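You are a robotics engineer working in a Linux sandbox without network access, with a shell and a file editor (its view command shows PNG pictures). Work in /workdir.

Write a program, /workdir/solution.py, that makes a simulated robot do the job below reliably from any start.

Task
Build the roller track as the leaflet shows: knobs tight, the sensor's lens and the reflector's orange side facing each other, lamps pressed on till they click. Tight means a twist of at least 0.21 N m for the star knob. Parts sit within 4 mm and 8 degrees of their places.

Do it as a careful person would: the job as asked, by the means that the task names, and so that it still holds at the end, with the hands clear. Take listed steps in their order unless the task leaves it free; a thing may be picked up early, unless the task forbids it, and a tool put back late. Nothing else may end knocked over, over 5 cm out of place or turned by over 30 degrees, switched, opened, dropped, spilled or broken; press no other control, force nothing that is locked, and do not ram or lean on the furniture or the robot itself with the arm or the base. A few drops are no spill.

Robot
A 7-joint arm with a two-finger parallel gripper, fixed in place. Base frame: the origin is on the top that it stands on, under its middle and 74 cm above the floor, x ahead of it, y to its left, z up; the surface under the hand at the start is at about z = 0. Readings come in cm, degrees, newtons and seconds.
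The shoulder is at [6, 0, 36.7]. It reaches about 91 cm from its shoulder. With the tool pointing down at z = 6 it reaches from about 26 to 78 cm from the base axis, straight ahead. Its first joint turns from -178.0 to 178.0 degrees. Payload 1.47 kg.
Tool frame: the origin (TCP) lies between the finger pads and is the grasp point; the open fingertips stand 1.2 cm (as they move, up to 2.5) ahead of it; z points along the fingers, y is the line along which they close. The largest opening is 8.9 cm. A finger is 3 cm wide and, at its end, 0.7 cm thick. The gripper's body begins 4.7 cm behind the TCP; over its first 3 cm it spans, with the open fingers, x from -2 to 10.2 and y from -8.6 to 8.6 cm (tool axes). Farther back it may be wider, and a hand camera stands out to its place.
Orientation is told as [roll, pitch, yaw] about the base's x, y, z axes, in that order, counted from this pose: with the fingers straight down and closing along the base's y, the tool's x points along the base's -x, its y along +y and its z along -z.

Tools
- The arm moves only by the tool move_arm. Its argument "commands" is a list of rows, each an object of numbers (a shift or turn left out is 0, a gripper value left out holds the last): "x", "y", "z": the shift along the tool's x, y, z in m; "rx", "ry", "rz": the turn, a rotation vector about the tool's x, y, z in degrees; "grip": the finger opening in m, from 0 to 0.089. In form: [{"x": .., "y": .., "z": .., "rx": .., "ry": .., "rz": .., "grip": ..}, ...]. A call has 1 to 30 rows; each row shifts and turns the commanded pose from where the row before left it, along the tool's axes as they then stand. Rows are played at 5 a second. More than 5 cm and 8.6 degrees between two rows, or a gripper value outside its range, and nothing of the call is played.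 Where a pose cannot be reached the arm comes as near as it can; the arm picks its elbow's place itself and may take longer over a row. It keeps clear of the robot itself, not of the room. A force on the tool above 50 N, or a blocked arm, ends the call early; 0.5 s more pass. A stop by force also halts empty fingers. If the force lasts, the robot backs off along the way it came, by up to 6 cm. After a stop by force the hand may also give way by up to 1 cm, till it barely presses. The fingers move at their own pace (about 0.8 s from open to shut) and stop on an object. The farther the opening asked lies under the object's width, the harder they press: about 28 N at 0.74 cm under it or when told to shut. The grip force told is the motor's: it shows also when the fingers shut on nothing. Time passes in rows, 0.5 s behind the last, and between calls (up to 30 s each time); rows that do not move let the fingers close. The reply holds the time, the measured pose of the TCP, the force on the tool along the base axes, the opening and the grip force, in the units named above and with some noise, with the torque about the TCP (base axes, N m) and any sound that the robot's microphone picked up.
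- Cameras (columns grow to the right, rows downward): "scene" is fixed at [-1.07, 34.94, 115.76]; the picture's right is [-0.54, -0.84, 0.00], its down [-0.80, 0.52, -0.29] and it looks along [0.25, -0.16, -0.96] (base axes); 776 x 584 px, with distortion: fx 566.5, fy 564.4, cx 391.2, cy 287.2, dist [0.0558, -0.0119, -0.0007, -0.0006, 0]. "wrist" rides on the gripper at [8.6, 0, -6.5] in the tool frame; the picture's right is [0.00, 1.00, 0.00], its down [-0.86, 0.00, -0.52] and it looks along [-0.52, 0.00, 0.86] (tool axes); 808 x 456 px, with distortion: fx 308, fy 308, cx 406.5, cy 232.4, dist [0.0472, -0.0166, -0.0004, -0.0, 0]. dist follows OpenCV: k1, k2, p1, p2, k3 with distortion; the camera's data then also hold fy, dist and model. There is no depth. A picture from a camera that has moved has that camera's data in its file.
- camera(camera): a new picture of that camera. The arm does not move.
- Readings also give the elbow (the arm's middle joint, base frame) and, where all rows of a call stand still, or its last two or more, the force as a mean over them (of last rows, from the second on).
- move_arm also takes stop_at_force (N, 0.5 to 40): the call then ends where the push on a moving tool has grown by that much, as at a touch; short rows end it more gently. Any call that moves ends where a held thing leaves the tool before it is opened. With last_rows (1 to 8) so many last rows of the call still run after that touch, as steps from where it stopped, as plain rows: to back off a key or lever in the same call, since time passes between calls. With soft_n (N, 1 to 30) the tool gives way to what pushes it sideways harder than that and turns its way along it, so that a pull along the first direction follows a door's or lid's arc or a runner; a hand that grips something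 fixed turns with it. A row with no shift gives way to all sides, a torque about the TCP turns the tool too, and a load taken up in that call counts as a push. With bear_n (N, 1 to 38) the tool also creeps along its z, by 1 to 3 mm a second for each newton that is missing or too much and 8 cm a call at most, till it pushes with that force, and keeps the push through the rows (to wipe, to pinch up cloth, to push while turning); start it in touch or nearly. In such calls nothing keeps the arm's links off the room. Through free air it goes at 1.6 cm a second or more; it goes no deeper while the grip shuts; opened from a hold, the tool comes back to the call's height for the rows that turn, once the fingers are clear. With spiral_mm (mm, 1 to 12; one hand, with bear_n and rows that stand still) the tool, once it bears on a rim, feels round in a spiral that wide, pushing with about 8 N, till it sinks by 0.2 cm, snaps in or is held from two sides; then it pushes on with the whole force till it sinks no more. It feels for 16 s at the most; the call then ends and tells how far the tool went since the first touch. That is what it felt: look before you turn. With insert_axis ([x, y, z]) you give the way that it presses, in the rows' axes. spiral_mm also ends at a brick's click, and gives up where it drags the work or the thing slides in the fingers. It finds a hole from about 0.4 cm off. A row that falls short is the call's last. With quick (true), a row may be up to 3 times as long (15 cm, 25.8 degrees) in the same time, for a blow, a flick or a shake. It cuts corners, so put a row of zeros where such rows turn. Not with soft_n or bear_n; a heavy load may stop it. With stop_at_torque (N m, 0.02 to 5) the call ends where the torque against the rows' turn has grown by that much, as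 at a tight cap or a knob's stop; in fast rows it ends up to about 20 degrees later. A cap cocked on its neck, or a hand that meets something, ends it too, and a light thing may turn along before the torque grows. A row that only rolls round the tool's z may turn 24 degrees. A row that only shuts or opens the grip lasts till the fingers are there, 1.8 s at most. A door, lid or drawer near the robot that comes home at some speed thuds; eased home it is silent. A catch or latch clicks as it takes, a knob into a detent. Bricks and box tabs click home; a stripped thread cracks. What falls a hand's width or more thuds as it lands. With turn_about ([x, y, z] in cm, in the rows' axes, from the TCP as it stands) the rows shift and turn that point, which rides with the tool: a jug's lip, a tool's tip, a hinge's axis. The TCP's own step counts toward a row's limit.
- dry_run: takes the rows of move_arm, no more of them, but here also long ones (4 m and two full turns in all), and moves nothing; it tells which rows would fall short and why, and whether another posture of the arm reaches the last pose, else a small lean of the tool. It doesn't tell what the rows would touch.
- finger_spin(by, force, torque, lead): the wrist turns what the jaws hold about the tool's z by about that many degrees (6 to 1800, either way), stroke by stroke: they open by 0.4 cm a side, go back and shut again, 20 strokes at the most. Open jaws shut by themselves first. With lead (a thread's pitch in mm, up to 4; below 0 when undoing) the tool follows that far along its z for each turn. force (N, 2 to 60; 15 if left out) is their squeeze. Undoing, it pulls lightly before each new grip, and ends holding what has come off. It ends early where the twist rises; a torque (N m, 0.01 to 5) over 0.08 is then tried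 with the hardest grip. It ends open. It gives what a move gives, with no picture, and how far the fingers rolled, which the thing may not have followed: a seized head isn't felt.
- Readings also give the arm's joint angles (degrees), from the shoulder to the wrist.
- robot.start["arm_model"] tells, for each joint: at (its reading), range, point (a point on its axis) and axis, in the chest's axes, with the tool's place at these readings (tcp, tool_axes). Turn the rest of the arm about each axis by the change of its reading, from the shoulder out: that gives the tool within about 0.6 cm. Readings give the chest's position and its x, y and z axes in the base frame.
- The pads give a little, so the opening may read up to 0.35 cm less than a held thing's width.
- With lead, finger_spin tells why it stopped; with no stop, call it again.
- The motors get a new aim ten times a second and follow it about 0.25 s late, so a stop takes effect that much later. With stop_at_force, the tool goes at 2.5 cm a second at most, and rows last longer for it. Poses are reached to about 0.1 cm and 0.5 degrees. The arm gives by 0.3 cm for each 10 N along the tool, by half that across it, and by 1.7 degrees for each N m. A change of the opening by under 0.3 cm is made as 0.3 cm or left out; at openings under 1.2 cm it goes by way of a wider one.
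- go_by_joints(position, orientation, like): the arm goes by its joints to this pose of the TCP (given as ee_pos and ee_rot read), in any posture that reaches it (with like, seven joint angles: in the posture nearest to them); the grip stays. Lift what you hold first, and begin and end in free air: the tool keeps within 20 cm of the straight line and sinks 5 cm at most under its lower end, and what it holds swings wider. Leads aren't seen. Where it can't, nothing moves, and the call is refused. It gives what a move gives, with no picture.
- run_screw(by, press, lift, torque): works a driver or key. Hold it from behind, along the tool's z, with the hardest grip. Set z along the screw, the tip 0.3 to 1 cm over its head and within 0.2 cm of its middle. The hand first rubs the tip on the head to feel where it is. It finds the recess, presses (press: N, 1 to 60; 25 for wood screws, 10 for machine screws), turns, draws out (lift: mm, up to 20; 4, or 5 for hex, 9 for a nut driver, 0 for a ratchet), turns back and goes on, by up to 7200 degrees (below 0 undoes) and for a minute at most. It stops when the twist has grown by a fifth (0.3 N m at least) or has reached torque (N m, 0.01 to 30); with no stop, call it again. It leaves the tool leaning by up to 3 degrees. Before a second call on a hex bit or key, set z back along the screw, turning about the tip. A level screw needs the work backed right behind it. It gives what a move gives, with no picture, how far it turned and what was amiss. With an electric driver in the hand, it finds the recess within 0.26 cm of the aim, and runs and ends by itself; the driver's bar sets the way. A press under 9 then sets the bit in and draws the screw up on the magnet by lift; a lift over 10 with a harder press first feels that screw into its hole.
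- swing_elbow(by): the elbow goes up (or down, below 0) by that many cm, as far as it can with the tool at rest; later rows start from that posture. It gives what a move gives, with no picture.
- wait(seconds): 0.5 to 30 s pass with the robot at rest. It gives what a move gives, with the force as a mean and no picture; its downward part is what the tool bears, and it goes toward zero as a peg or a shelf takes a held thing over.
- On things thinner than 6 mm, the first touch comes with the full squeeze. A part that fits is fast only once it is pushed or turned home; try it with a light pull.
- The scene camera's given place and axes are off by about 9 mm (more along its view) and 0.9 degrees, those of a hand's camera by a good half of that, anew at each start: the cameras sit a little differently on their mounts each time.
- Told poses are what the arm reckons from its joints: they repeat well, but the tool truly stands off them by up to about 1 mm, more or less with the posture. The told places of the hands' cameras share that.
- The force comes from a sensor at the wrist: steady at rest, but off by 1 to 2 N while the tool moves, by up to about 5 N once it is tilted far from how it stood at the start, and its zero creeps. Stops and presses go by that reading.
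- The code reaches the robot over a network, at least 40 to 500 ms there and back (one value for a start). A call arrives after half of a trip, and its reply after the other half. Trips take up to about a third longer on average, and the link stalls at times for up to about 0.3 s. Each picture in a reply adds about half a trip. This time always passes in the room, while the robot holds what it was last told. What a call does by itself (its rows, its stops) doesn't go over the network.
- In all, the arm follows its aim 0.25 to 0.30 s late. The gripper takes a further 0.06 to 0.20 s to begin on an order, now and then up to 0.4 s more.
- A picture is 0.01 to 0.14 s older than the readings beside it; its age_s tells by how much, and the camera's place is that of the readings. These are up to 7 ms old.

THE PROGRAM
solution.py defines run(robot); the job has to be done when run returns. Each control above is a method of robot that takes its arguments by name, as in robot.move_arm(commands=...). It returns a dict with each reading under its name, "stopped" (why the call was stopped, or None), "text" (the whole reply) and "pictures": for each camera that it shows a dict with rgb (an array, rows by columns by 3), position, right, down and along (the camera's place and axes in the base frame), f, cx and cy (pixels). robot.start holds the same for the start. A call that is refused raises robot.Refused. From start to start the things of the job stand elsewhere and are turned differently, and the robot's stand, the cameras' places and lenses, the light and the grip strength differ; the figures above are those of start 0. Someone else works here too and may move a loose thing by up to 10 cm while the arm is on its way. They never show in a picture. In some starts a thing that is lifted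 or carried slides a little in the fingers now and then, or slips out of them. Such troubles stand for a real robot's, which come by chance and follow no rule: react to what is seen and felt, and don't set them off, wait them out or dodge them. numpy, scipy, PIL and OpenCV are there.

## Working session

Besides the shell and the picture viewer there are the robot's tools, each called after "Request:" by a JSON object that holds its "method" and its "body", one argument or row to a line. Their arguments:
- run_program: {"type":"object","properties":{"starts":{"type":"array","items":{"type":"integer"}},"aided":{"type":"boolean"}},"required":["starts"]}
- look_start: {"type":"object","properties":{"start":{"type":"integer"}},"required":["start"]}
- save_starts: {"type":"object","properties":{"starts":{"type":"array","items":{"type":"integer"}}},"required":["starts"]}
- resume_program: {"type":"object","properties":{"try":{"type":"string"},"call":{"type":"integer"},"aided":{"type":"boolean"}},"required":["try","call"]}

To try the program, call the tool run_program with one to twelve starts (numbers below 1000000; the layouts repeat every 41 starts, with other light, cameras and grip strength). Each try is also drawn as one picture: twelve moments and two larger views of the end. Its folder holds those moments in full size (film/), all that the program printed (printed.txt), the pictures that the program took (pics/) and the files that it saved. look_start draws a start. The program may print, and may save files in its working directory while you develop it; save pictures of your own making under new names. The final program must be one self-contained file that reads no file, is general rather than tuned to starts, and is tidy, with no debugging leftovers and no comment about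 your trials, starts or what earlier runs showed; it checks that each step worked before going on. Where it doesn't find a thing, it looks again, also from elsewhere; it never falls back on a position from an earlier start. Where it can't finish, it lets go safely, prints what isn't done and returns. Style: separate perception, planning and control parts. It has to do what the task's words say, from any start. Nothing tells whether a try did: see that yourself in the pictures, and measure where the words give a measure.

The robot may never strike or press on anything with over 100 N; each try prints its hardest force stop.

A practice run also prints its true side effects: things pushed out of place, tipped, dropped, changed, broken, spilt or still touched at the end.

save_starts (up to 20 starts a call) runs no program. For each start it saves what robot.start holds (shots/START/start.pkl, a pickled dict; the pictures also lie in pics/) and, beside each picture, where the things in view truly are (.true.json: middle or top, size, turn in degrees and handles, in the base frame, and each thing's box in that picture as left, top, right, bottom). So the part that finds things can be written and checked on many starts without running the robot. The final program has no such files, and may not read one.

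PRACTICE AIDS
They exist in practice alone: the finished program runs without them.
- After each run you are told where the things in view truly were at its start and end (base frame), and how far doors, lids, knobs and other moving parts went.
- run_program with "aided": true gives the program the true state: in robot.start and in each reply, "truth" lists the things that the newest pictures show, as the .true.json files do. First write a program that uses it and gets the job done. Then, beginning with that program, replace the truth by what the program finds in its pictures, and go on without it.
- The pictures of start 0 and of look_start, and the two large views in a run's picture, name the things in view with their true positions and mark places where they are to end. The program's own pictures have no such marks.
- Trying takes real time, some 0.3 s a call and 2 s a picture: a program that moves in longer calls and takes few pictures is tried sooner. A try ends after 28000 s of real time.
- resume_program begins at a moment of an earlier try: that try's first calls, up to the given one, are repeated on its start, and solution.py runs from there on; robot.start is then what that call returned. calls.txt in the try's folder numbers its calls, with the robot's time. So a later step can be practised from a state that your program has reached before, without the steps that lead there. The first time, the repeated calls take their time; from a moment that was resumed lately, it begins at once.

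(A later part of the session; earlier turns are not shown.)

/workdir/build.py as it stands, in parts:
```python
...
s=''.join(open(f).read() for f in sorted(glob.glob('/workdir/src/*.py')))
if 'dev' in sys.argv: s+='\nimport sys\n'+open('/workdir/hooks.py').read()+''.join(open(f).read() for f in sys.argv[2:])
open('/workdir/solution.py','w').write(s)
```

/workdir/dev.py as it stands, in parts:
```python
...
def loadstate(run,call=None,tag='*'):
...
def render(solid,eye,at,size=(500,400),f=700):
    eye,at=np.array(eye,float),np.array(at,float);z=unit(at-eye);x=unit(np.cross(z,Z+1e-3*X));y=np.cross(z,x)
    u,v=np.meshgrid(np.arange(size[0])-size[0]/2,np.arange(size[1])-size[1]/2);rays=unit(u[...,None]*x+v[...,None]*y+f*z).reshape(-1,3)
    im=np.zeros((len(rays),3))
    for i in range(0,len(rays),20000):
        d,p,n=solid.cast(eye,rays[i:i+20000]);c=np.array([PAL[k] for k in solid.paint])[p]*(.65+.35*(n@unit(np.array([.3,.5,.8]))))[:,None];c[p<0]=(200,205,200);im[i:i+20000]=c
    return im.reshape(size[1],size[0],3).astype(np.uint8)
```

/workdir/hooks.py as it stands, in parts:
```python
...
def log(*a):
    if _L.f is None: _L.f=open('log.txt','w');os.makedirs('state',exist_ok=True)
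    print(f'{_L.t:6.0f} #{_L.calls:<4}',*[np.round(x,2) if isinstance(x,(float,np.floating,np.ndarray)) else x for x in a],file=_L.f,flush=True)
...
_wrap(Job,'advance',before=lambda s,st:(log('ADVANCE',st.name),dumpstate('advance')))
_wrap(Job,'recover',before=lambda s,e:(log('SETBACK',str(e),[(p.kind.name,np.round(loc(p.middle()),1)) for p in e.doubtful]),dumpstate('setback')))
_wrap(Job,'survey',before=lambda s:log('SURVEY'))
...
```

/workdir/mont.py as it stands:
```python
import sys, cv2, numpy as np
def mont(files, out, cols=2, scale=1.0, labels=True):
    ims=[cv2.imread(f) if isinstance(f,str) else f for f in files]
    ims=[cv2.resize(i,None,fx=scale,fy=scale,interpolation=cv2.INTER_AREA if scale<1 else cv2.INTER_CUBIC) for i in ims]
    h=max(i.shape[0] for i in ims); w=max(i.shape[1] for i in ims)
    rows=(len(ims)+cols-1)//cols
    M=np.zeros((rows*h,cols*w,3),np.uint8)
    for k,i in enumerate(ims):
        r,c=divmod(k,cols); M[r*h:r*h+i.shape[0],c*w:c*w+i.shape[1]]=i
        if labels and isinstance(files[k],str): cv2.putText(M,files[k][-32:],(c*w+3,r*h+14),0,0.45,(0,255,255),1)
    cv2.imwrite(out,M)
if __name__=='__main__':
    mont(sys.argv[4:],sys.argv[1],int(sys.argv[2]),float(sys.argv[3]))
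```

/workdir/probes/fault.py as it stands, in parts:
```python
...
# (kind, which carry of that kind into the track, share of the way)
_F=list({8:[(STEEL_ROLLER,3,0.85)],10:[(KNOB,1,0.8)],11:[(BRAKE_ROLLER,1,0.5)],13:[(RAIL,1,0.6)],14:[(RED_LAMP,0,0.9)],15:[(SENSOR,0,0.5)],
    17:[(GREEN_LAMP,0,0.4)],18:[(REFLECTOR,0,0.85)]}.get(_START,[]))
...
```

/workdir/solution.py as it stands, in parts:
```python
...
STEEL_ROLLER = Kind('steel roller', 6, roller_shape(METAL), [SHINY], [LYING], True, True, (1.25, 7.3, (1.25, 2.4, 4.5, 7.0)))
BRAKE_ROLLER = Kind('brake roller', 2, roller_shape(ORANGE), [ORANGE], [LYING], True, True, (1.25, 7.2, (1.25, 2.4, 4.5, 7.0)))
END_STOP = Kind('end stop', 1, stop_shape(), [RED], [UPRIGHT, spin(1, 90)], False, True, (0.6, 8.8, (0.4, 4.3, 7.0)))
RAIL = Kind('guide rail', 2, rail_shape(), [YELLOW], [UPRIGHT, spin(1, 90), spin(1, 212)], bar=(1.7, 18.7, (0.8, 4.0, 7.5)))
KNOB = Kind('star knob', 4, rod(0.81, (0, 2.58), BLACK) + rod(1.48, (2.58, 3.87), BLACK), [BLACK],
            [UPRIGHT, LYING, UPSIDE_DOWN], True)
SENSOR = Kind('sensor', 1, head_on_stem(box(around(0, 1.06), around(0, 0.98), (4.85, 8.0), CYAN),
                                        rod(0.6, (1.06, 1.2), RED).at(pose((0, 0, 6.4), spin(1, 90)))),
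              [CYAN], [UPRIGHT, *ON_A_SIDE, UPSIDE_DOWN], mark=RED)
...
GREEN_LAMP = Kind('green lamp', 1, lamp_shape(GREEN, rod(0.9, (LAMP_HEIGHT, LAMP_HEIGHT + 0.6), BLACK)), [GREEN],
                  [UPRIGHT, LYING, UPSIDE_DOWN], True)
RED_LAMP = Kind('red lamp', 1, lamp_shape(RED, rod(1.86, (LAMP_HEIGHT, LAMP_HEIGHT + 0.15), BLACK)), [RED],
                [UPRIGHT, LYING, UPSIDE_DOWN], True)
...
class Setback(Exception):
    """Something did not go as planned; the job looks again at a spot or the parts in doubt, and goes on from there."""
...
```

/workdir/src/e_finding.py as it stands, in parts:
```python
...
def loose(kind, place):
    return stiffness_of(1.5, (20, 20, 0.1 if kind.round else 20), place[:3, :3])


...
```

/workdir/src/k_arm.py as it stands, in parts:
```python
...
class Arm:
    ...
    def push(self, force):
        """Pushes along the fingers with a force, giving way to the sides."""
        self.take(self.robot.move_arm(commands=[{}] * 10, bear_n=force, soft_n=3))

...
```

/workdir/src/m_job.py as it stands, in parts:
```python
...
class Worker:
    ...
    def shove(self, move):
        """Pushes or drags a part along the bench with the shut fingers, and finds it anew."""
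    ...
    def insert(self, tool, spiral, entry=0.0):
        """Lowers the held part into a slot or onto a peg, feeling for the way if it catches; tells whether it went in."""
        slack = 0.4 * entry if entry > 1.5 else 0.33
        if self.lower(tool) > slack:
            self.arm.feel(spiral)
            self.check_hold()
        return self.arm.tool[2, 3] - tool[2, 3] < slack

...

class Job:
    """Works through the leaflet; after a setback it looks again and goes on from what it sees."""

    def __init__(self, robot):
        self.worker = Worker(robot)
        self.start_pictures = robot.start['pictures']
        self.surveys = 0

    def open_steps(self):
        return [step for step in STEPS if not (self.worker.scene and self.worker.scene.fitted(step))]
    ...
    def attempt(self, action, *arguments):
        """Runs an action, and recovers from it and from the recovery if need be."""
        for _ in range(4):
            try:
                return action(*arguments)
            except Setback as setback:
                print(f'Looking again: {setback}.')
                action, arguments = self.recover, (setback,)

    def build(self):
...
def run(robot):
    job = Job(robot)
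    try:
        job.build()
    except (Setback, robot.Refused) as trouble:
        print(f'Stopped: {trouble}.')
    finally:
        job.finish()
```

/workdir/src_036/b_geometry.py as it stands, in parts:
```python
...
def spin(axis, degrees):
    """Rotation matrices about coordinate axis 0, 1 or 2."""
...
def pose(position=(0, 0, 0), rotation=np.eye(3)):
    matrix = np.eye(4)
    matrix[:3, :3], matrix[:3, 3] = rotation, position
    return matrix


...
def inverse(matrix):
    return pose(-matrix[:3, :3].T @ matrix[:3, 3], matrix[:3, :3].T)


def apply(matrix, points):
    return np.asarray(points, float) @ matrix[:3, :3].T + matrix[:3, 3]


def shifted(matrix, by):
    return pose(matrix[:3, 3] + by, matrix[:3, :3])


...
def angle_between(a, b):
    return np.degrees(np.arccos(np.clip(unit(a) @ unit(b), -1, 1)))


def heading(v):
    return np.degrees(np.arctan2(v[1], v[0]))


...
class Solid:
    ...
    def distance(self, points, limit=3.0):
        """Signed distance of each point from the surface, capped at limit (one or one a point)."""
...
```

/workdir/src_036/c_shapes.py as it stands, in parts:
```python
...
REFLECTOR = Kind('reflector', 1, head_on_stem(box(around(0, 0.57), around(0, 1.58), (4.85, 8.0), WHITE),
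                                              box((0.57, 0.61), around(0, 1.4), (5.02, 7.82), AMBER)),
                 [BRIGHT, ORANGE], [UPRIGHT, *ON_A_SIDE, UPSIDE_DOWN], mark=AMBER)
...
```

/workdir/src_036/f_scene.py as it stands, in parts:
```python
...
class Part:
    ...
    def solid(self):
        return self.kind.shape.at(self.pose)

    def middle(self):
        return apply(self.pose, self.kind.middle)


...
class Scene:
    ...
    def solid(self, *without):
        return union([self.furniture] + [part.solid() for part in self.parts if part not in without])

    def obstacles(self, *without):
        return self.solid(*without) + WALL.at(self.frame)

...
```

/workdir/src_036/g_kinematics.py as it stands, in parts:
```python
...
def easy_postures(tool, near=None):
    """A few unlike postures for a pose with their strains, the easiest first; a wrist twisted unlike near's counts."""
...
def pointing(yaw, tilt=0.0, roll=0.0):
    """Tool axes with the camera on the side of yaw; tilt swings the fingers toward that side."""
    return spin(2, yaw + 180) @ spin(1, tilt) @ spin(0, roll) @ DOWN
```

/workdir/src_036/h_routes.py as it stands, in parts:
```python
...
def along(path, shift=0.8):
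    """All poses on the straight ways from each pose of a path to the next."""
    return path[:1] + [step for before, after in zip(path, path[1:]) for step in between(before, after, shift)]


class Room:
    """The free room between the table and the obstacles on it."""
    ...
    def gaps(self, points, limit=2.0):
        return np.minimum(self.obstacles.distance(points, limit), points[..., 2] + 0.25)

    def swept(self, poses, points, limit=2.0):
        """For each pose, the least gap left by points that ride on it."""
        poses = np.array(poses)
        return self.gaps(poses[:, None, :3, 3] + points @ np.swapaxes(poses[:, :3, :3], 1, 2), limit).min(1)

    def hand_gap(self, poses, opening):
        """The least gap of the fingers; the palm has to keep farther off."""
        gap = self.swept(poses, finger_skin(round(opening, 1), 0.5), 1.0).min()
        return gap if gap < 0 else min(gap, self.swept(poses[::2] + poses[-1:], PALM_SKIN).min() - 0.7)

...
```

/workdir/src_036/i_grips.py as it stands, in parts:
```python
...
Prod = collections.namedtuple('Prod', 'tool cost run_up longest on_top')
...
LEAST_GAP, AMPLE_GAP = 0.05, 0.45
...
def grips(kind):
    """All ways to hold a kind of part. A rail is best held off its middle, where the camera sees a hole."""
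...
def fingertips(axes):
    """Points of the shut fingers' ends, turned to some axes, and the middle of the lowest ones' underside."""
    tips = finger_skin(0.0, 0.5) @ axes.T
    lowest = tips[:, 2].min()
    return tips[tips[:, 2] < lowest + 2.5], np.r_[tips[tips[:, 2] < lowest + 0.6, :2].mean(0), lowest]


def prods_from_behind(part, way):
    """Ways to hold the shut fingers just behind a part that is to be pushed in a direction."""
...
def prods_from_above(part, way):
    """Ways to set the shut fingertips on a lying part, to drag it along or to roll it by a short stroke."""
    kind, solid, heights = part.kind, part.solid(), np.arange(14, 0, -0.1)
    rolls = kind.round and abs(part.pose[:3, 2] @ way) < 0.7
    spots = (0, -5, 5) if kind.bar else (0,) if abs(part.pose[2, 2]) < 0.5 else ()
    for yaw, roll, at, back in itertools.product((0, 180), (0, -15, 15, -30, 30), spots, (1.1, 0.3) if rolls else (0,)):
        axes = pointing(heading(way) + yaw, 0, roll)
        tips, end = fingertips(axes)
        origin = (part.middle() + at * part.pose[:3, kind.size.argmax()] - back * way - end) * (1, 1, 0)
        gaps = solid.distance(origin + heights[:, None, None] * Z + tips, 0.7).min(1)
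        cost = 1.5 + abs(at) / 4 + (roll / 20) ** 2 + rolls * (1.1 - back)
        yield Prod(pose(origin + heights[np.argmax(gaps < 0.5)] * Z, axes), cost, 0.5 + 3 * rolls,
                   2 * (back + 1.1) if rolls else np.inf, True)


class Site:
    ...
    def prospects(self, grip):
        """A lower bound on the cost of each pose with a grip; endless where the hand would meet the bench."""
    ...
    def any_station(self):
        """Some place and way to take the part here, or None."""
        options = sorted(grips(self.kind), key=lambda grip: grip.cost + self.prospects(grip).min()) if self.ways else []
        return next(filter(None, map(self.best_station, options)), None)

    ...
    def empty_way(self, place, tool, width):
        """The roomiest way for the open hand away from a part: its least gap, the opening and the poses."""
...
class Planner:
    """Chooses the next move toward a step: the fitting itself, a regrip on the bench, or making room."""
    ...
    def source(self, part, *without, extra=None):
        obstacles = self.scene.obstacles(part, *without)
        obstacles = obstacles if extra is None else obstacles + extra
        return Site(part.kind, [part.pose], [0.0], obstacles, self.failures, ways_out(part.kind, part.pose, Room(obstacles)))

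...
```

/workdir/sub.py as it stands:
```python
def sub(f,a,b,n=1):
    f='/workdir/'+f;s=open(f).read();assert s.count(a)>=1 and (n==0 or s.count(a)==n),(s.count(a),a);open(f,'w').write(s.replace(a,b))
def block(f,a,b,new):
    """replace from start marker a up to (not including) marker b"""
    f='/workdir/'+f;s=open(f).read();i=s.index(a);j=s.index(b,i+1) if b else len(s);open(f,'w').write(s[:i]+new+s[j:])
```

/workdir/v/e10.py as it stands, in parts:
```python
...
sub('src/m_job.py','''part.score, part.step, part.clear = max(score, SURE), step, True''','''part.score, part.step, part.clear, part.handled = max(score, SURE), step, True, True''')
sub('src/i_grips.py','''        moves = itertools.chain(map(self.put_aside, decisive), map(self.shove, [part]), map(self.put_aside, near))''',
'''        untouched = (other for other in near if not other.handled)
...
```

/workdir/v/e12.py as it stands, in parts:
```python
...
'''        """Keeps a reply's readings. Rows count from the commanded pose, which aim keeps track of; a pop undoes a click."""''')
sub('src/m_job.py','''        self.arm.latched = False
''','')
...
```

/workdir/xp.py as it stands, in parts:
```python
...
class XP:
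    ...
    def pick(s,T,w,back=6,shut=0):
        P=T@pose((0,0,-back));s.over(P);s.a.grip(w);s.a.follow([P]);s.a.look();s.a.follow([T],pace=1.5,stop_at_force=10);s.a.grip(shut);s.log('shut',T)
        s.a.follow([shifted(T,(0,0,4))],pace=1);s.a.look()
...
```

```bash
cd /workdir && cat > v/t23.py <<'EOF'
from dev import *
d,sc=loadstate('034_start18',602,'advance');pl=Planner(sc);p=sc.loose(REFLECTOR)[0];F=sc.frame
print((inverse(F)@p.pose).round(2), (inverse(F)@pose(sc.backdrop.centre[-1],sc.backdrop.axes[-1])).round(1))
src=pl.source(p);print('ways',len(src.ways));t=time.time();print(src.any_station() and 'station',time.time()-t)
print('min gap',Room(sc.obstacles(p)).gaps(apply(p.pose,p.kind.points)).min())
n=0
for g in grips(REFLECTOR):
    pr=src.prospects(g)
    if pr.min()<np.inf:
        tool=src.places[pr.argmin()]@g.tool;gap=src.room.hand_gap([tool],g.width)
        if gap>0: n+=1;print(round(g.width,1),round(g.cost,1),int(angle_between(tool[:3,2],-Z)),round(gap,2),(inverse(F)@tool)[:3,2],len(easy_postures(tool)),src.empty_way(src.places[0],tool,g.width)[0])
print(n)
t=time.time();m=pl.shove(p);print(m and (m.place[:3,3]-p.pose[:3,3]),time.time()-t)
ims=[render(sc.solid(),apply(F,e),p.middle()) for e in((15,-12,45),(12,-50,30))];cv2.imwrite('v/a.png',np.concatenate(ims,1))
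EOF
sed -i 's/^PAL={/PAL={AMBER:(20,120,240),/' dev.py; ./py v/t23.py | tail -40
```

```text
[[  0.    -0.94   0.33  14.09]
 [ -0.     0.33   0.94 -14.05]
 [ -1.    -0.    -0.     0.62]
 [  0.     0.     0.     1.  ]] [[ 1.  -0.   0.  27.2]
 [ 0.   1.   0.   1.6]
 [-0.  -0.   1.   0.2]
 [ 0.   0.   0.   1. ]]
ways 1
None 1.1712026596069336
min gap 0.2500042733653901
0
None 26.967236042022705
```

View /workdir/v/a.png

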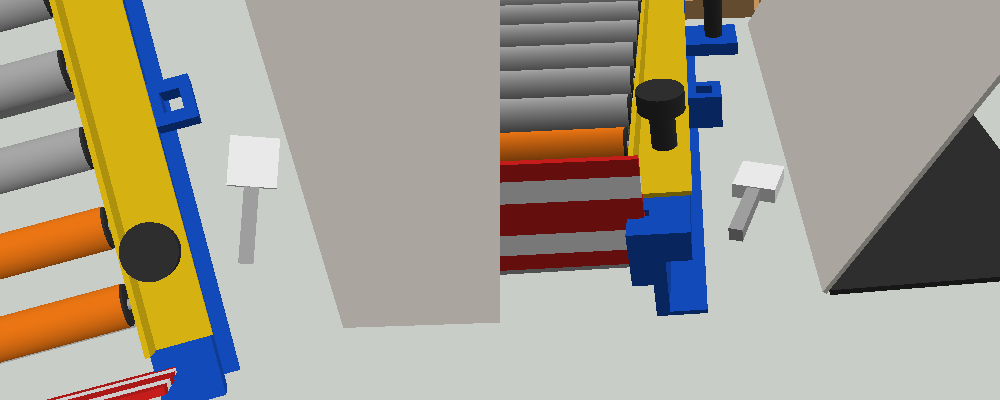

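```bash
cd /workdir && cat > v/t24.py <<'EOF'
from dev import *
d,sc=loadstate('034_start18',602,'advance');pl=Planner(sc);part=sc.loose(REFLECTOR)[0];F=sc.frame
kind, obstacles = part.kind, sc.obstacles(part)
room, points = Room(obstacles), apply(part.pose, kind.points);slack = min(room.gaps(points).min(), 0) - 0.45
for h in (250.7,270,280.7,90,100.7):
    way=spin(2,h)@X
    gaps = room.swept([pose(far * way) for far in np.arange(0.5, 10.1, 0.5)], points)
    free = 0.5 * np.append(gaps > slack, False).argmin()
    prods = [*prods_from_behind(part, way), *prods_from_above(part, way)]
    g=np.array([room.hand_gap([p.tool],0.0) for p in prods]);ok=[p for p,x in zip(prods,g) if x>LEAST_GAP]
    print(h,free,len(prods),len(ok),np.sort(g)[-3:])
    for p in sorted(ok,key=lambda p:p.cost)[:6]:
        print('   ',p.on_top,round(p.cost,1),p.tool[:3,2],p.tool[:3,0],[bool(pl.push(part,obstacles,way,far,p)) for far in(1.5,3,6)])
EOF
./py v/t24.py
```

```text
250.7 10.0 724 0 [-0.02 -0.02 -0.02]
270 10.0 680 0 [-0.02 -0.   -0.  ]
280.7 10.0 662 0 [-0.01 -0.01 -0.01]
90 10.0 560 10 [0.52 0.54 0.65]
    False 1.5 [-0.34  0.   -0.94] [-0.94  0.    0.34] [True, True, False]
    False 2.2 [-0.34  0.   -0.94] [-0.94  0.    0.34] [True, True, True]
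    False 2.5 [-0.32  0.34 -0.88] [-0.94  0.    0.34] [True, True, False]
    False 3.2 [-0.32  0.34 -0.88] [-0.94  0.    0.34] [False, False, False]
    False 3.5 [-0.34  0.   -0.94] [-0.94  0.    0.34] [True, False, False]
    False 4.2 [-0.34  0.   -0.94] [-0.94  0.    0.34] [True, True, True]
100.7 10.0 648 1 [0.05 0.05 0.11]
    False 7.8 [-0.07  0.46 -0.88] [ 0.78 -0.53 -0.34] [False, False, False]
```

```bash
cd /workdir && cat > v/e13.py <<'EOF'
import sys; sys.path.insert(0,'/workdir')
from sub import *
sub('src/i_grips.py','''    spots = (0, -5, 5) if kind.bar else (0,) if abs(part.pose[2, 2]) < 0.5 else ()
    for yaw, roll, at, back in itertools.product((0, 180), (0, -15, 15, -30, 30), spots, (1.1, 0.3) if rolls else (0,)):
        axes = pointing(heading(way) + yaw, 0, roll)
''','''    spots = (0, -5, 5) if kind.bar else () if abs(part.pose[2, 2]) > 0.5 else (0,) if kind.round else (2.2, 0)
    attitudes = [*itertools.product((0, 180), [0], (0, -15, 15, -30, 30))]
    attitudes += [] if rolls else itertools.product((90, 270), (0, -20, 20), [0])
    for (yaw, tilt, roll), at, back in itertools.product(attitudes, spots, (1.1, 0.3) if rolls else (0,)):
        axes = pointing(heading(way) + yaw, tilt, roll)
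''')
sub('src/i_grips.py','''        cost = 1.5 + abs(at) / 4 + (roll / 20) ** 2 + rolls * (1.1 - back)
''','''        cost = 1.5 + abs(at - spots[0]) / 4 + yaw % 180 / 90 + (tilt / 20) ** 2 + (roll / 20) ** 2 + rolls * (1.1 - back)
''')
EOF
python3 v/e13.py; ./py v/t23.py | tail -1; ./py v/bench.py 0 2 '034_start18#5|036_start66' & ./py v/bench.py 1 2 '034_start18#5|036_start66'; wait; grep -v "^   " v/bench.out | head -32 | cut -c1-200
```

```text
[0.99 2.83 0.  ] 31.95276141166687
034_start18#569 ['reflector'] 5 30s True [('reflector', [14.4, -12.9, 0.7], 0.04, 0.59, 'ERR 0.1')]   
       0.43/0.14/e4.8 0.43/0.14/e4.8 0.52/0.22/e0.9 0.59/0.30/e0.1
034_start18#553 ['reflector'] 5 32s True [('reflector', [14.5, -12.9, 0.6], -0.0, 0.81, 'ERR 0.1')]   
       0.81/0.50/e0.1
034_start18#590 ['reflector'] 5 2s True [('reflector', [15.4, -10.3, 0.6], 0.0, 0.75, 'ERR 0.1')]   
       0.75/0.45/e0.1
036_start66#510 ['reflector'] 4 12s True [('reflector', [9.8, -34.8, 1.6], -0.01, 0.7, 'ERR 0.1')]   
       0.34/-0.14/e21.1 0.31/-0.02/e41.1 0.33/0.04/e3.3 0.70/0.40/e0.1
036_start66#542 ['reflector'] 4 43s False []   
       0.32/-0.00/e35.4 0.42/0.02/e27.1 0.43/0.05/e28.0 0.41/0.01/e30.9 0.41/0.00/e25.1 0.31/-0.16/e22.8
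027_start0#231 ['end stop'] 3 1s True [('end stop', [28.1, 34.5, 4.3], 1.0, 0.8, 'ERR 0.0')]   
027_start0#310 ['star knob'] 5 2s True [('star knob', [17.6, -25.3, 1.5], -0.0, 0.7, 'ERR 7.7')]   
027_start9#105 ['steel roller'] 5 1s True [('steel roller', [-11.4, 36.1, 2.4], -0.0, 0.73, 'ERR 0.1')]   
027_start9#509 ['sensor'] 5 2s True [('sensor', [-32.4, -41.6, 0.9], 0.0, 0.8, 'ERR 0.1')]   
031_start1#469 ['reflector'] 5 1s True [('reflector', [9.1, -51.6, 4.0], 1.0, 0.71, 'ERR 0.1')]   
031_start28#65 ['sensor'] 4 1s True [('sensor', [-15.3, -21.1, 1.0], -0.0, 0.74, 'ERR 0.1')]   
031_start28#415 ['star knob'] 5 2s True [('star knob', [4.6, -33.9, 1.9], 1.0, 0.72, 'ERR 0.1')] DISPL ['end stop'] 
031_start4#82 ['star knob'] 5 2s True [('star knob', [4.3, -17.6, 1.5], -0.0, 0.79, 'ERR 0.1')]   
031_start4#346 ['star knob'] 5 2s True [('star knob', [16.5, -6.7, 1.5], 0.0, 0.81, 'ERR 0.1')]   
031_start6#45 ['star knob'] 5 3s True [('star knob', [6.1, -22.2, 1.5], 0.0, 0.74, 'ERR 0.1')]   
031_start6#89 ['steel roller'] 4 1s True [('steel roller', [0.1, 13.2, 5.3], 0.0, 0.77, 'ERR 0.1')]   
031_start6#318 ['star knob'] 5 1s True [('star knob', [-28.7, 26.1, 1.5], 0.0, 0.82, 'ERR 0.2')]   
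031_start6#520 ['star knob'] 5 2s True [('star knob', [-0.0, -53.9, 1.9], 1.0, 0.74, 'ERR 0.2')]   
032_start19#86 ['steel roller'] 5 1s True [('steel roller', [-21.7, 18.9, 1.2], -0.0, 0.77, 'ERR 0.1')]   
032_start19#328 ['brake roller'] 5 2s True [('brake roller', [22.5, 36.7, 1.3], 0.0, 0.78, 'ERR 0.1')]   
032_start2#308 ['steel roller'] 5 3s True [('steel roller', [0.1, 8.7, 5.3], 0.01, 0.69, 'ERR 0.1')]   
032_start2#487 ['steel roller'] 5 6s True [('steel roller', [0.5, 11.0, 7.0], 0.04, 0.67, 'ERR 0.4')]   
032_start2#638 ['steel roller'] 5 2s True [('steel roller', [0.1, 8.7, 5.3], 0.0, 0.76, 'ERR 0.1')]   
032_start22#89 ['star knob'] 4 2s True [('star knob', [3.3, -8.4, 1.2], 0.18, 0.71, 'ERR 0.1')]   
032_start22#361 ['steel roller'] 5 3s True [('steel roller', [0.1, 8.6, 5.3], 0.0, 0.75, 'ERR 0.0')]   
032_start22#481 ['guide rail'] 5 7s True [('guide rail', [5.5, -25.1, 1.2], 1.0, 0.87, 'ERR 0.1')]   
032_start22#526 ['guide rail'] 5 14s True [('guide rail', [3.0, -31.7, 1.2], 1.0, 0.84, 'ERR 0.0'), ('sensor', [-9.8, -42.0, 5.2], 1.0, 0.53, 'ERR 0.1')]   
032_start22#787 ['sensor'] 5 2s True [('sensor', [-17.5, -51.5, 1.1], -0.01, 0.71, 'ERR 0.1')]   
032_start22#799 ['sensor'] 5 1s True [('sensor', [-17.4, -51.5, 1.1], -0.0, 0.84, 'ERR 0.1')]   
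032_start7#313 ['steel roller'] 5 3s True [('steel roller', [0.2, 8.6, 5.3], 0.0, 0.82, 'ERR 0.0')]   
033_start16#192 ['steel roller'] 5 27s True [('steel roller', [14.8, 35.9, 2.4], -0.0, 0.55, 'ERR 0.1')]   
033_start16#279 ['end stop'] 5 161s True [('end stop', [0.2, -4.1, 6.7], -0.0, 0.67, 'ERR 0.1')]   
033_start16#325 ['end stop'] 5 62s True [('end stop', [0.4, -0.7, 6.8], -0.14, 0.7, 'ERR 0.2')]   
033_start16#352 ['end stop'] 5 7s True [('end stop', [0.5, -1.0, 6.8], 0.07, 0.74, 'ERR 0.1')]   
033_start16#392 ['end stop'] 5 4s True [('end stop', [-7.2, 34.9, 3.0], -0.01, 0.81, 'ERR 0.1')]   
033_start16#459 ['end stop'] 5 7s True [('end stop', [-3.0, 35.6, 3.2], -0.0, 0.64, 'ERR 0.2')]   
033_start16#479 ['end stop'] 5 11s True [('end stop', [0.6, 36.0, 3.1], 0.05, 0.69, 'ERR 0.1')]   
```

```bash
cd /workdir && cat >> v/t24.py <<'EOF'
    for p in sorted(ok,key=lambda p:p.cost)[:1]:
        print('   far',[(far,bool(m:=pl.push(part,obstacles,way,far,p)),m and round(m.pick.cost,1),m and bool(pl.source(Part(kind,m.place,0),part).any_station())) for far in(3,6,10)])
EOF
./py v/t24.py
```

```text
250.7 10.0 746 2 [-0.02  0.56  0.69]
    True 1.5 [ 0.  0. -1.] [-0.33 -0.94  0.  ] [False, False, False]
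    True 1.5 [ 0.  0. -1.] [0.33 0.94 0.  ] [False, False, False]
   far [(3, False, None, None), (6, False, None, None), (10, False, None, None)]
270 10.0 702 2 [-0.    0.05  0.2 ]
    True 2.5 [ 0.  0. -1.] [-1.  0.  0.] [False, False, False]
    True 4.0 [-0.34  0.   -0.94] [-0.94  0.    0.34] [False, False, False]
   far [(3, False, None, None), (6, False, None, None), (10, False, None, None)]
280.7 10.0 684 0 [-0.01 -0.01 -0.01]
90 10.0 582 12 [0.52 0.54 0.65]
    False 1.5 [-0.34  0.   -0.94] [-0.94  0.    0.34] [True, True, False]
    False 2.2 [-0.34  0.   -0.94] [-0.94  0.    0.34] [True, True, True]
    True 2.5 [ 0.  0. -1.] [-1.  0.  0.] [True, True, False]
    False 2.5 [-0.32  0.34 -0.88] [-0.94  0.    0.34] [True, True, False]
    False 3.2 [-0.32  0.34 -0.88] [-0.94  0.    0.34] [False, False, False]
    False 3.5 [-0.34  0.   -0.94] [-0.94  0.    0.34] [True, False, False]
   far [(3, True, np.float64(4.2), False), (6, False, None, None), (10, False, None, None)]
100.7 10.0 670 1 [0.05 0.05 0.11]
    False 7.8 [-0.07  0.46 -0.88] [ 0.78 -0.53 -0.34] [False, False, False]
   far [(3, False, None, None), (6, False, None, None), (10, False, None, None)]
```

```bash
cd /workdir && cat > v/t25.py <<'EOF'
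from dev import *
d,sc=loadstate('034_start18',602,'advance');pl=Planner(sc);part=sc.loose(REFLECTOR)[0];F=sc.frame
kind, obstacles = part.kind, sc.obstacles(part);room=Room(obstacles);solid=part.solid();heights=np.arange(14,0,-.1)
way=spin(2,[262,270][int(sys.argv[1])])@X;t=time.time()
for yaw,tilt,roll,at in itertools.product(range(0,360,45),(0,-15,15,-30,30),(0,-20,20),(2.2,)):
    axes=pointing(heading(way)+yaw,tilt,roll);tips,end=fingertips(axes)
    origin=(part.middle()+at*part.pose[:3,2]-end)*(1,1,0)
    gaps=solid.distance(origin+heights[:,None,None]*Z+tips,.7).min(1)
    p=Prod(pose(origin+heights[np.argmax(gaps<.5)]*Z,axes),1,.5,np.inf,True)
    g=room.hand_gap([p.tool],0.)
    if g>LEAST_GAP: print(yaw,tilt,roll,round(g,2),[(far,round(room.hand_gap(along([p.tool,shifted(p.tool,far*way)]),0.),2),bool(pl.push(part,obstacles,way,far,p))) for far in(3,6,10)])
print(time.time()-t)
EOF
./py v/t25.py 0 > v/o1 & ./py v/t25.py 1 > v/o2; wait; cat v/o1 v/o2 | sed 's/np.float64//g'
```

```text
0 15 0 0.69 [(3, (-1.28), False), (6, (-0.5), False), (10, (-0.51), False)]
0 30 0 0.12 [(3, (-0.62), False), (6, (-0.38), False), (10, (-0.49), False)]
180 0 0 0.35 [(3, (-0.2), False), (6, (-0.2), False), (10, (-0.2), False)]
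180 -15 0 0.48 [(3, (-1.07), False), (6, (-0.5), False), (10, (-0.51), False)]
270 0 0 0.87 [(3, (-0.68), False), (6, (-0.68), False), (10, (-0.68), False)]
270 0 -20 0.29 [(3, (-0.15), False), (6, (-0.58), False), (10, (-0.66), False)]
270 15 20 0.54 [(3, (0.54), True), (6, (0.54), True), (10, (0.54), True)]
315 15 0 0.06 [(3, (0.06), False), (6, (-0.75), False), (10, (-1.0), False)]
1.81363844871521
0 15 0 0.17 [(3, (-0.92), False), (6, (-0.92), False), (10, (-0.93), False)]
0 30 0 0.18 [(3, (-0.9), False), (6, (-0.9), False), (10, (-1.02), False)]
270 0 0 0.2 [(3, (-0.68), False), (6, (-0.68), False), (10, (-0.68), False)]
270 0 -20 0.29 [(3, (-0.17), False), (6, (-1.06), False), (10, (-1.15), False)]
270 15 20 0.14 [(3, (0.14), True), (6, (0.14), True), (10, (0.14), True)]
315 15 0 0.22 [(3, (0.22), True), (6, (-0.62), False), (10, (-0.63), False)]
1.684169054031372
```

```bash
cd /workdir && cat > v/e14.py <<'EOF'
import sys; sys.path.insert(0,'/workdir')
from sub import *
sub('src/i_grips.py','''    attitudes = [*itertools.product((0, 180), [0], (0, -15, 15, -30, 30))]
    attitudes += [] if rolls else itertools.product((90, 270), (0, -20, 20), [0])
    for (yaw, tilt, roll), at, back in itertools.product(attitudes, spots, (1.1, 0.3) if rolls else (0,)):
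''','''    yaws, tilts, backs = ((0, 180), (0,), (1.1, 0.3)) if rolls else ((0, 90, 180, 270), (0, -15, 15), (0,))
    for yaw, tilt, roll, at, back in itertools.product(yaws, tilts, (0, -10, 10, -20, 20, -30, 30), spots, backs):
''')
EOF
python3 v/e14.py; ./py v/t23.py | tail -1; grep -n "SHOVE" runs/03[2-6]*/log.txt | cut -c1-170 | tail -30
```

```text
[ 0.56 -2.95  0.  ] 54.33458733558655
runs/032_start19/log.txt:214:  1344 #593   MOVE SHOVE brake roller at [22.5 36.7  1.3] by [-0.1  3.   0. ] lean 20 cost 3.0
runs/032_start19/log.txt:220:  1397 #614   MOVE SHOVE brake roller at [22.5 36.7  1.3] by [-0.1  3.   0. ] lean 20 cost 3.1
runs/032_start19/log.txt:226:  1455 #635   MOVE SHOVE brake roller at [22.5 36.7  1.3] by [-0.1  3.   0. ] lean 20 cost 3.0
runs/032_start19/log.txt:232:  1513 #656   MOVE SHOVE brake roller at [22.5 36.8  1.3] by [-0.1  3.   0. ] lean 20 cost 3.0
runs/032_start19/log.txt:238:  1569 #677   MOVE SHOVE brake roller at [22.5 36.7  1.3] by [-0.1  3.   0. ] lean 20 cost 3.0
runs/032_start19/log.txt:244:  1620 #698   MOVE SHOVE brake roller at [22.5 36.7  1.3] by [-0.1  3.   0. ] lean 20 cost 3.0
runs/032_start19/log.txt:250:  1675 #719   MOVE SHOVE brake roller at [22.5 36.8  1.3] by [-0.1  3.   0. ] lean 20 cost 2.9
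runs/032_start2/log.txt:212:   984 #479   MOVE SHOVE steel roller at [-0.  11.1  6.7] by [ 2.  -0.3  0. ] lean 0 cost 2.5
runs/032_start2/log.txt:288:  1322 #631   MOVE SHOVE steel roller at [-1.8  9.2  1.2] by [0. 3. 0.] lean 0 cost 0.7
runs/032_start22/log.txt:199:   858 #478   MOVE SHOVE guide rail at [  3.  -32.1   1.2] by [10.  0.  0.] lean 28 cost 7.4
runs/032_start22/log.txt:219:   954 #519   MOVE SHOVE guide rail at [  2.8 -32.2   1.9] by [0. 3. 0.] lean 0 cost 0.0
runs/033_start19/log.txt:100:   368 #194   MOVE SHOVE top=True brake roller at [22.5 36.7  1.3] by [ 3.  -0.3  0. ] lean 0 cost 3.1
runs/033_start27/log.txt:10:   130 #79    MOVE SHOVE top=True steel roller at [18.2  8.6  1.2] by [-1.5  9.9  0. ] lean 0 cost 2.8
runs/033_start5/log.txt:140:   618 #263   MOVE SHOVE top=True end stop at [34.9 23.2  0.5] by [0.5 1.9 0. ] lean 30 cost 5.0
runs/033_start5/log.txt:153:   734 #305   MOVE SHOVE top=True end stop at [36.  25.3  0.2] by [-2.9 -5.2  0. ] lean 30 cost 3.8
runs/033_start5/log.txt:161:   820 #326   MOVE SHOVE top=True end stop at [33.3 20.2  0.2] by [-1.4 -2.6  0. ] lean 15 cost 3.3
runs/033_start5/log.txt:170:   898 #346   MOVE SHOVE top=True end stop at [32.6 18.7  0.3] by [1.2 5.9 0. ] lean 15 cost 3.4
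runs/033_start5/log.txt:178:   974 #363   MOVE SHOVE top=True end stop at [34.  25.   0.2] by [-1.3 -2.7  0. ] lean 15 cost 2.1
runs/033_start5/log.txt:186:  1041 #381   MOVE SHOVE top=True end stop at [32.7 22.1  0.2] by [-1.4 -2.7  0. ] lean 15 cost 3.3
runs/033_start5/log.txt:194:  1108 #399   MOVE SHOVE top=True end stop at [31.4 19.3  0.2] by [-2.8  1.2  0. ] lean 0 cost 2.8
runs/034_start13/log.txt:166:   628 #317   MOVE SHOVE top=False guide rail at [ 31.6 -17.3   6.9] by [-0.5  3.   0. ] lean 44 cost 4.9
runs/034_start17/log.txt:420:  2162 #851   MOVE SHOVE top=False reflector at [-15.    9.4   3.2] by [-0.4  6.   0. ] lean 20 cost 3.5
runs/034_start17/log.txt:474:  2487 #1002  MOVE SHOVE top=False reflector at [-15.9   9.5   2.1] by [-1.3  9.9  0. ] lean 20 cost 4.2
runs/034_start17/log.txt:481:  2554 #1025  MOVE SHOVE top=False reflector at [13.   9.2  5.2] by [-1.6 -1.2  0. ] lean 28 cost 3.2
runs/034_start18/log.txt:293:  1699 #565   MOVE SHOVE top=True reflector at [16.  -8.4  0.6] by [0.9 2.9 0. ] lean 0 cost 3.2
runs/034_start18/log.txt:300:  1752 #582   MOVE SHOVE top=False reflector at [ 14.6 -13.    0.9] by [0.9 2.9 0. ] lean 20 cost 6.3
runs/034_start8/log.txt:52:   223 #116   MOVE SHOVE top=True steel roller at [ 0.1 10.9  4.2] by [2. 0. 0.] lean 0 cost 1.5
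runs/034_start8/log.txt:252:  1382 #586   MOVE SHOVE top=True steel roller at [-0.5 10.9  4.2] by [-10.  -0.   0.] lean 0 cost 2.8
runs/034_start8/log.txt:267:  1557 #649   MOVE SHOVE top=True steel roller at [-0.3 15.8  3.8] by [-10.   -0.1   0. ] lean 0 cost 7.2
runs/036_start69/log.txt:10:    99 #53    MOVE SHOVE top=False sensor at [-15.3 -21.1   0.9] by [-4.2 -9.1  0. ] lean 20 cost 5.5
```

```bash
cd /workdir && cat > v/e15.py <<'EOF'
import sys; sys.path.insert(0,'/workdir')
from sub import *
sub('src/m_job.py','''            except Setback as setback:
                print(f'Looking again: {setback}.')
                action, arguments = self.recover, (setback,)
''','''            except (Setback, *UNWORKABLE) as trouble:
                setback = trouble if isinstance(trouble, Setback) else Setback(f'a pose could not be worked out ({trouble})')
                print(f'Looking again: {setback}.')
                action, arguments = self.recover, (setback,)
''')
sub('src/m_job.py','''class Job:
''','''UNWORKABLE = (ArithmeticError, LookupError, ValueError, cv2.error)


class Job:
''')
sub('src/m_job.py','''    except (Setback, robot.Refused) as trouble:''','''    except (Setback, robot.Refused, *UNWORKABLE) as trouble:''')
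s=open('probes/fault.py').read()
a=s.index('_F=list(');b=s.index('_CAP=')
s=s[:a]+'''_F=list({97:[(STEEL_ROLLER,1,0.6),(KNOB,2,0.7)],104:[(RAIL,0,0.7),(GREEN_LAMP,0,0.8)],86:[(STEEL_ROLLER,4,0.9),(SENSOR,0,0.8)],
 83:[(BRAKE_ROLLER,0,0.8),(RED_LAMP,0,0.6)],84:[(END_STOP,0,0.4),(KNOB,0,0.9)],88:[(STEEL_ROLLER,2,0.4),(REFLECTOR,0,0.6)],
 90:[(STEEL_ROLLER,3,0.85),(KNOB,3,0.5)],92:[(RAIL,1,0.8),(SENSOR,0,0.4)],95:[(END_STOP,0,0.8),(GREEN_LAMP,0,0.95)],
 99:[(BRAKE_ROLLER,1,0.3),(KNOB,1,0.95)],100:[(RAIL,0,0.3),(REFLECTOR,0,0.85)],94:[(STEEL_ROLLER,5,0.7),(RED_LAMP,0,0.3)]}.get(_START,[]))
'''+s[b:]
open('probes/fault.py','w').write(s)
sub('hooks.py',"log('SETBACK',str(e),","log('SETBACK',str(e),_tb.format_exc() if 'worked out' in str(e) else '',")
EOF
python3 v/e15.py; python3 build.py dev probes/fault.py; python3 -c "import ast;ast.parse(open('solution.py').read())"; rm -rf src_037; cp -r src src_037
```

```text
(no output)
```

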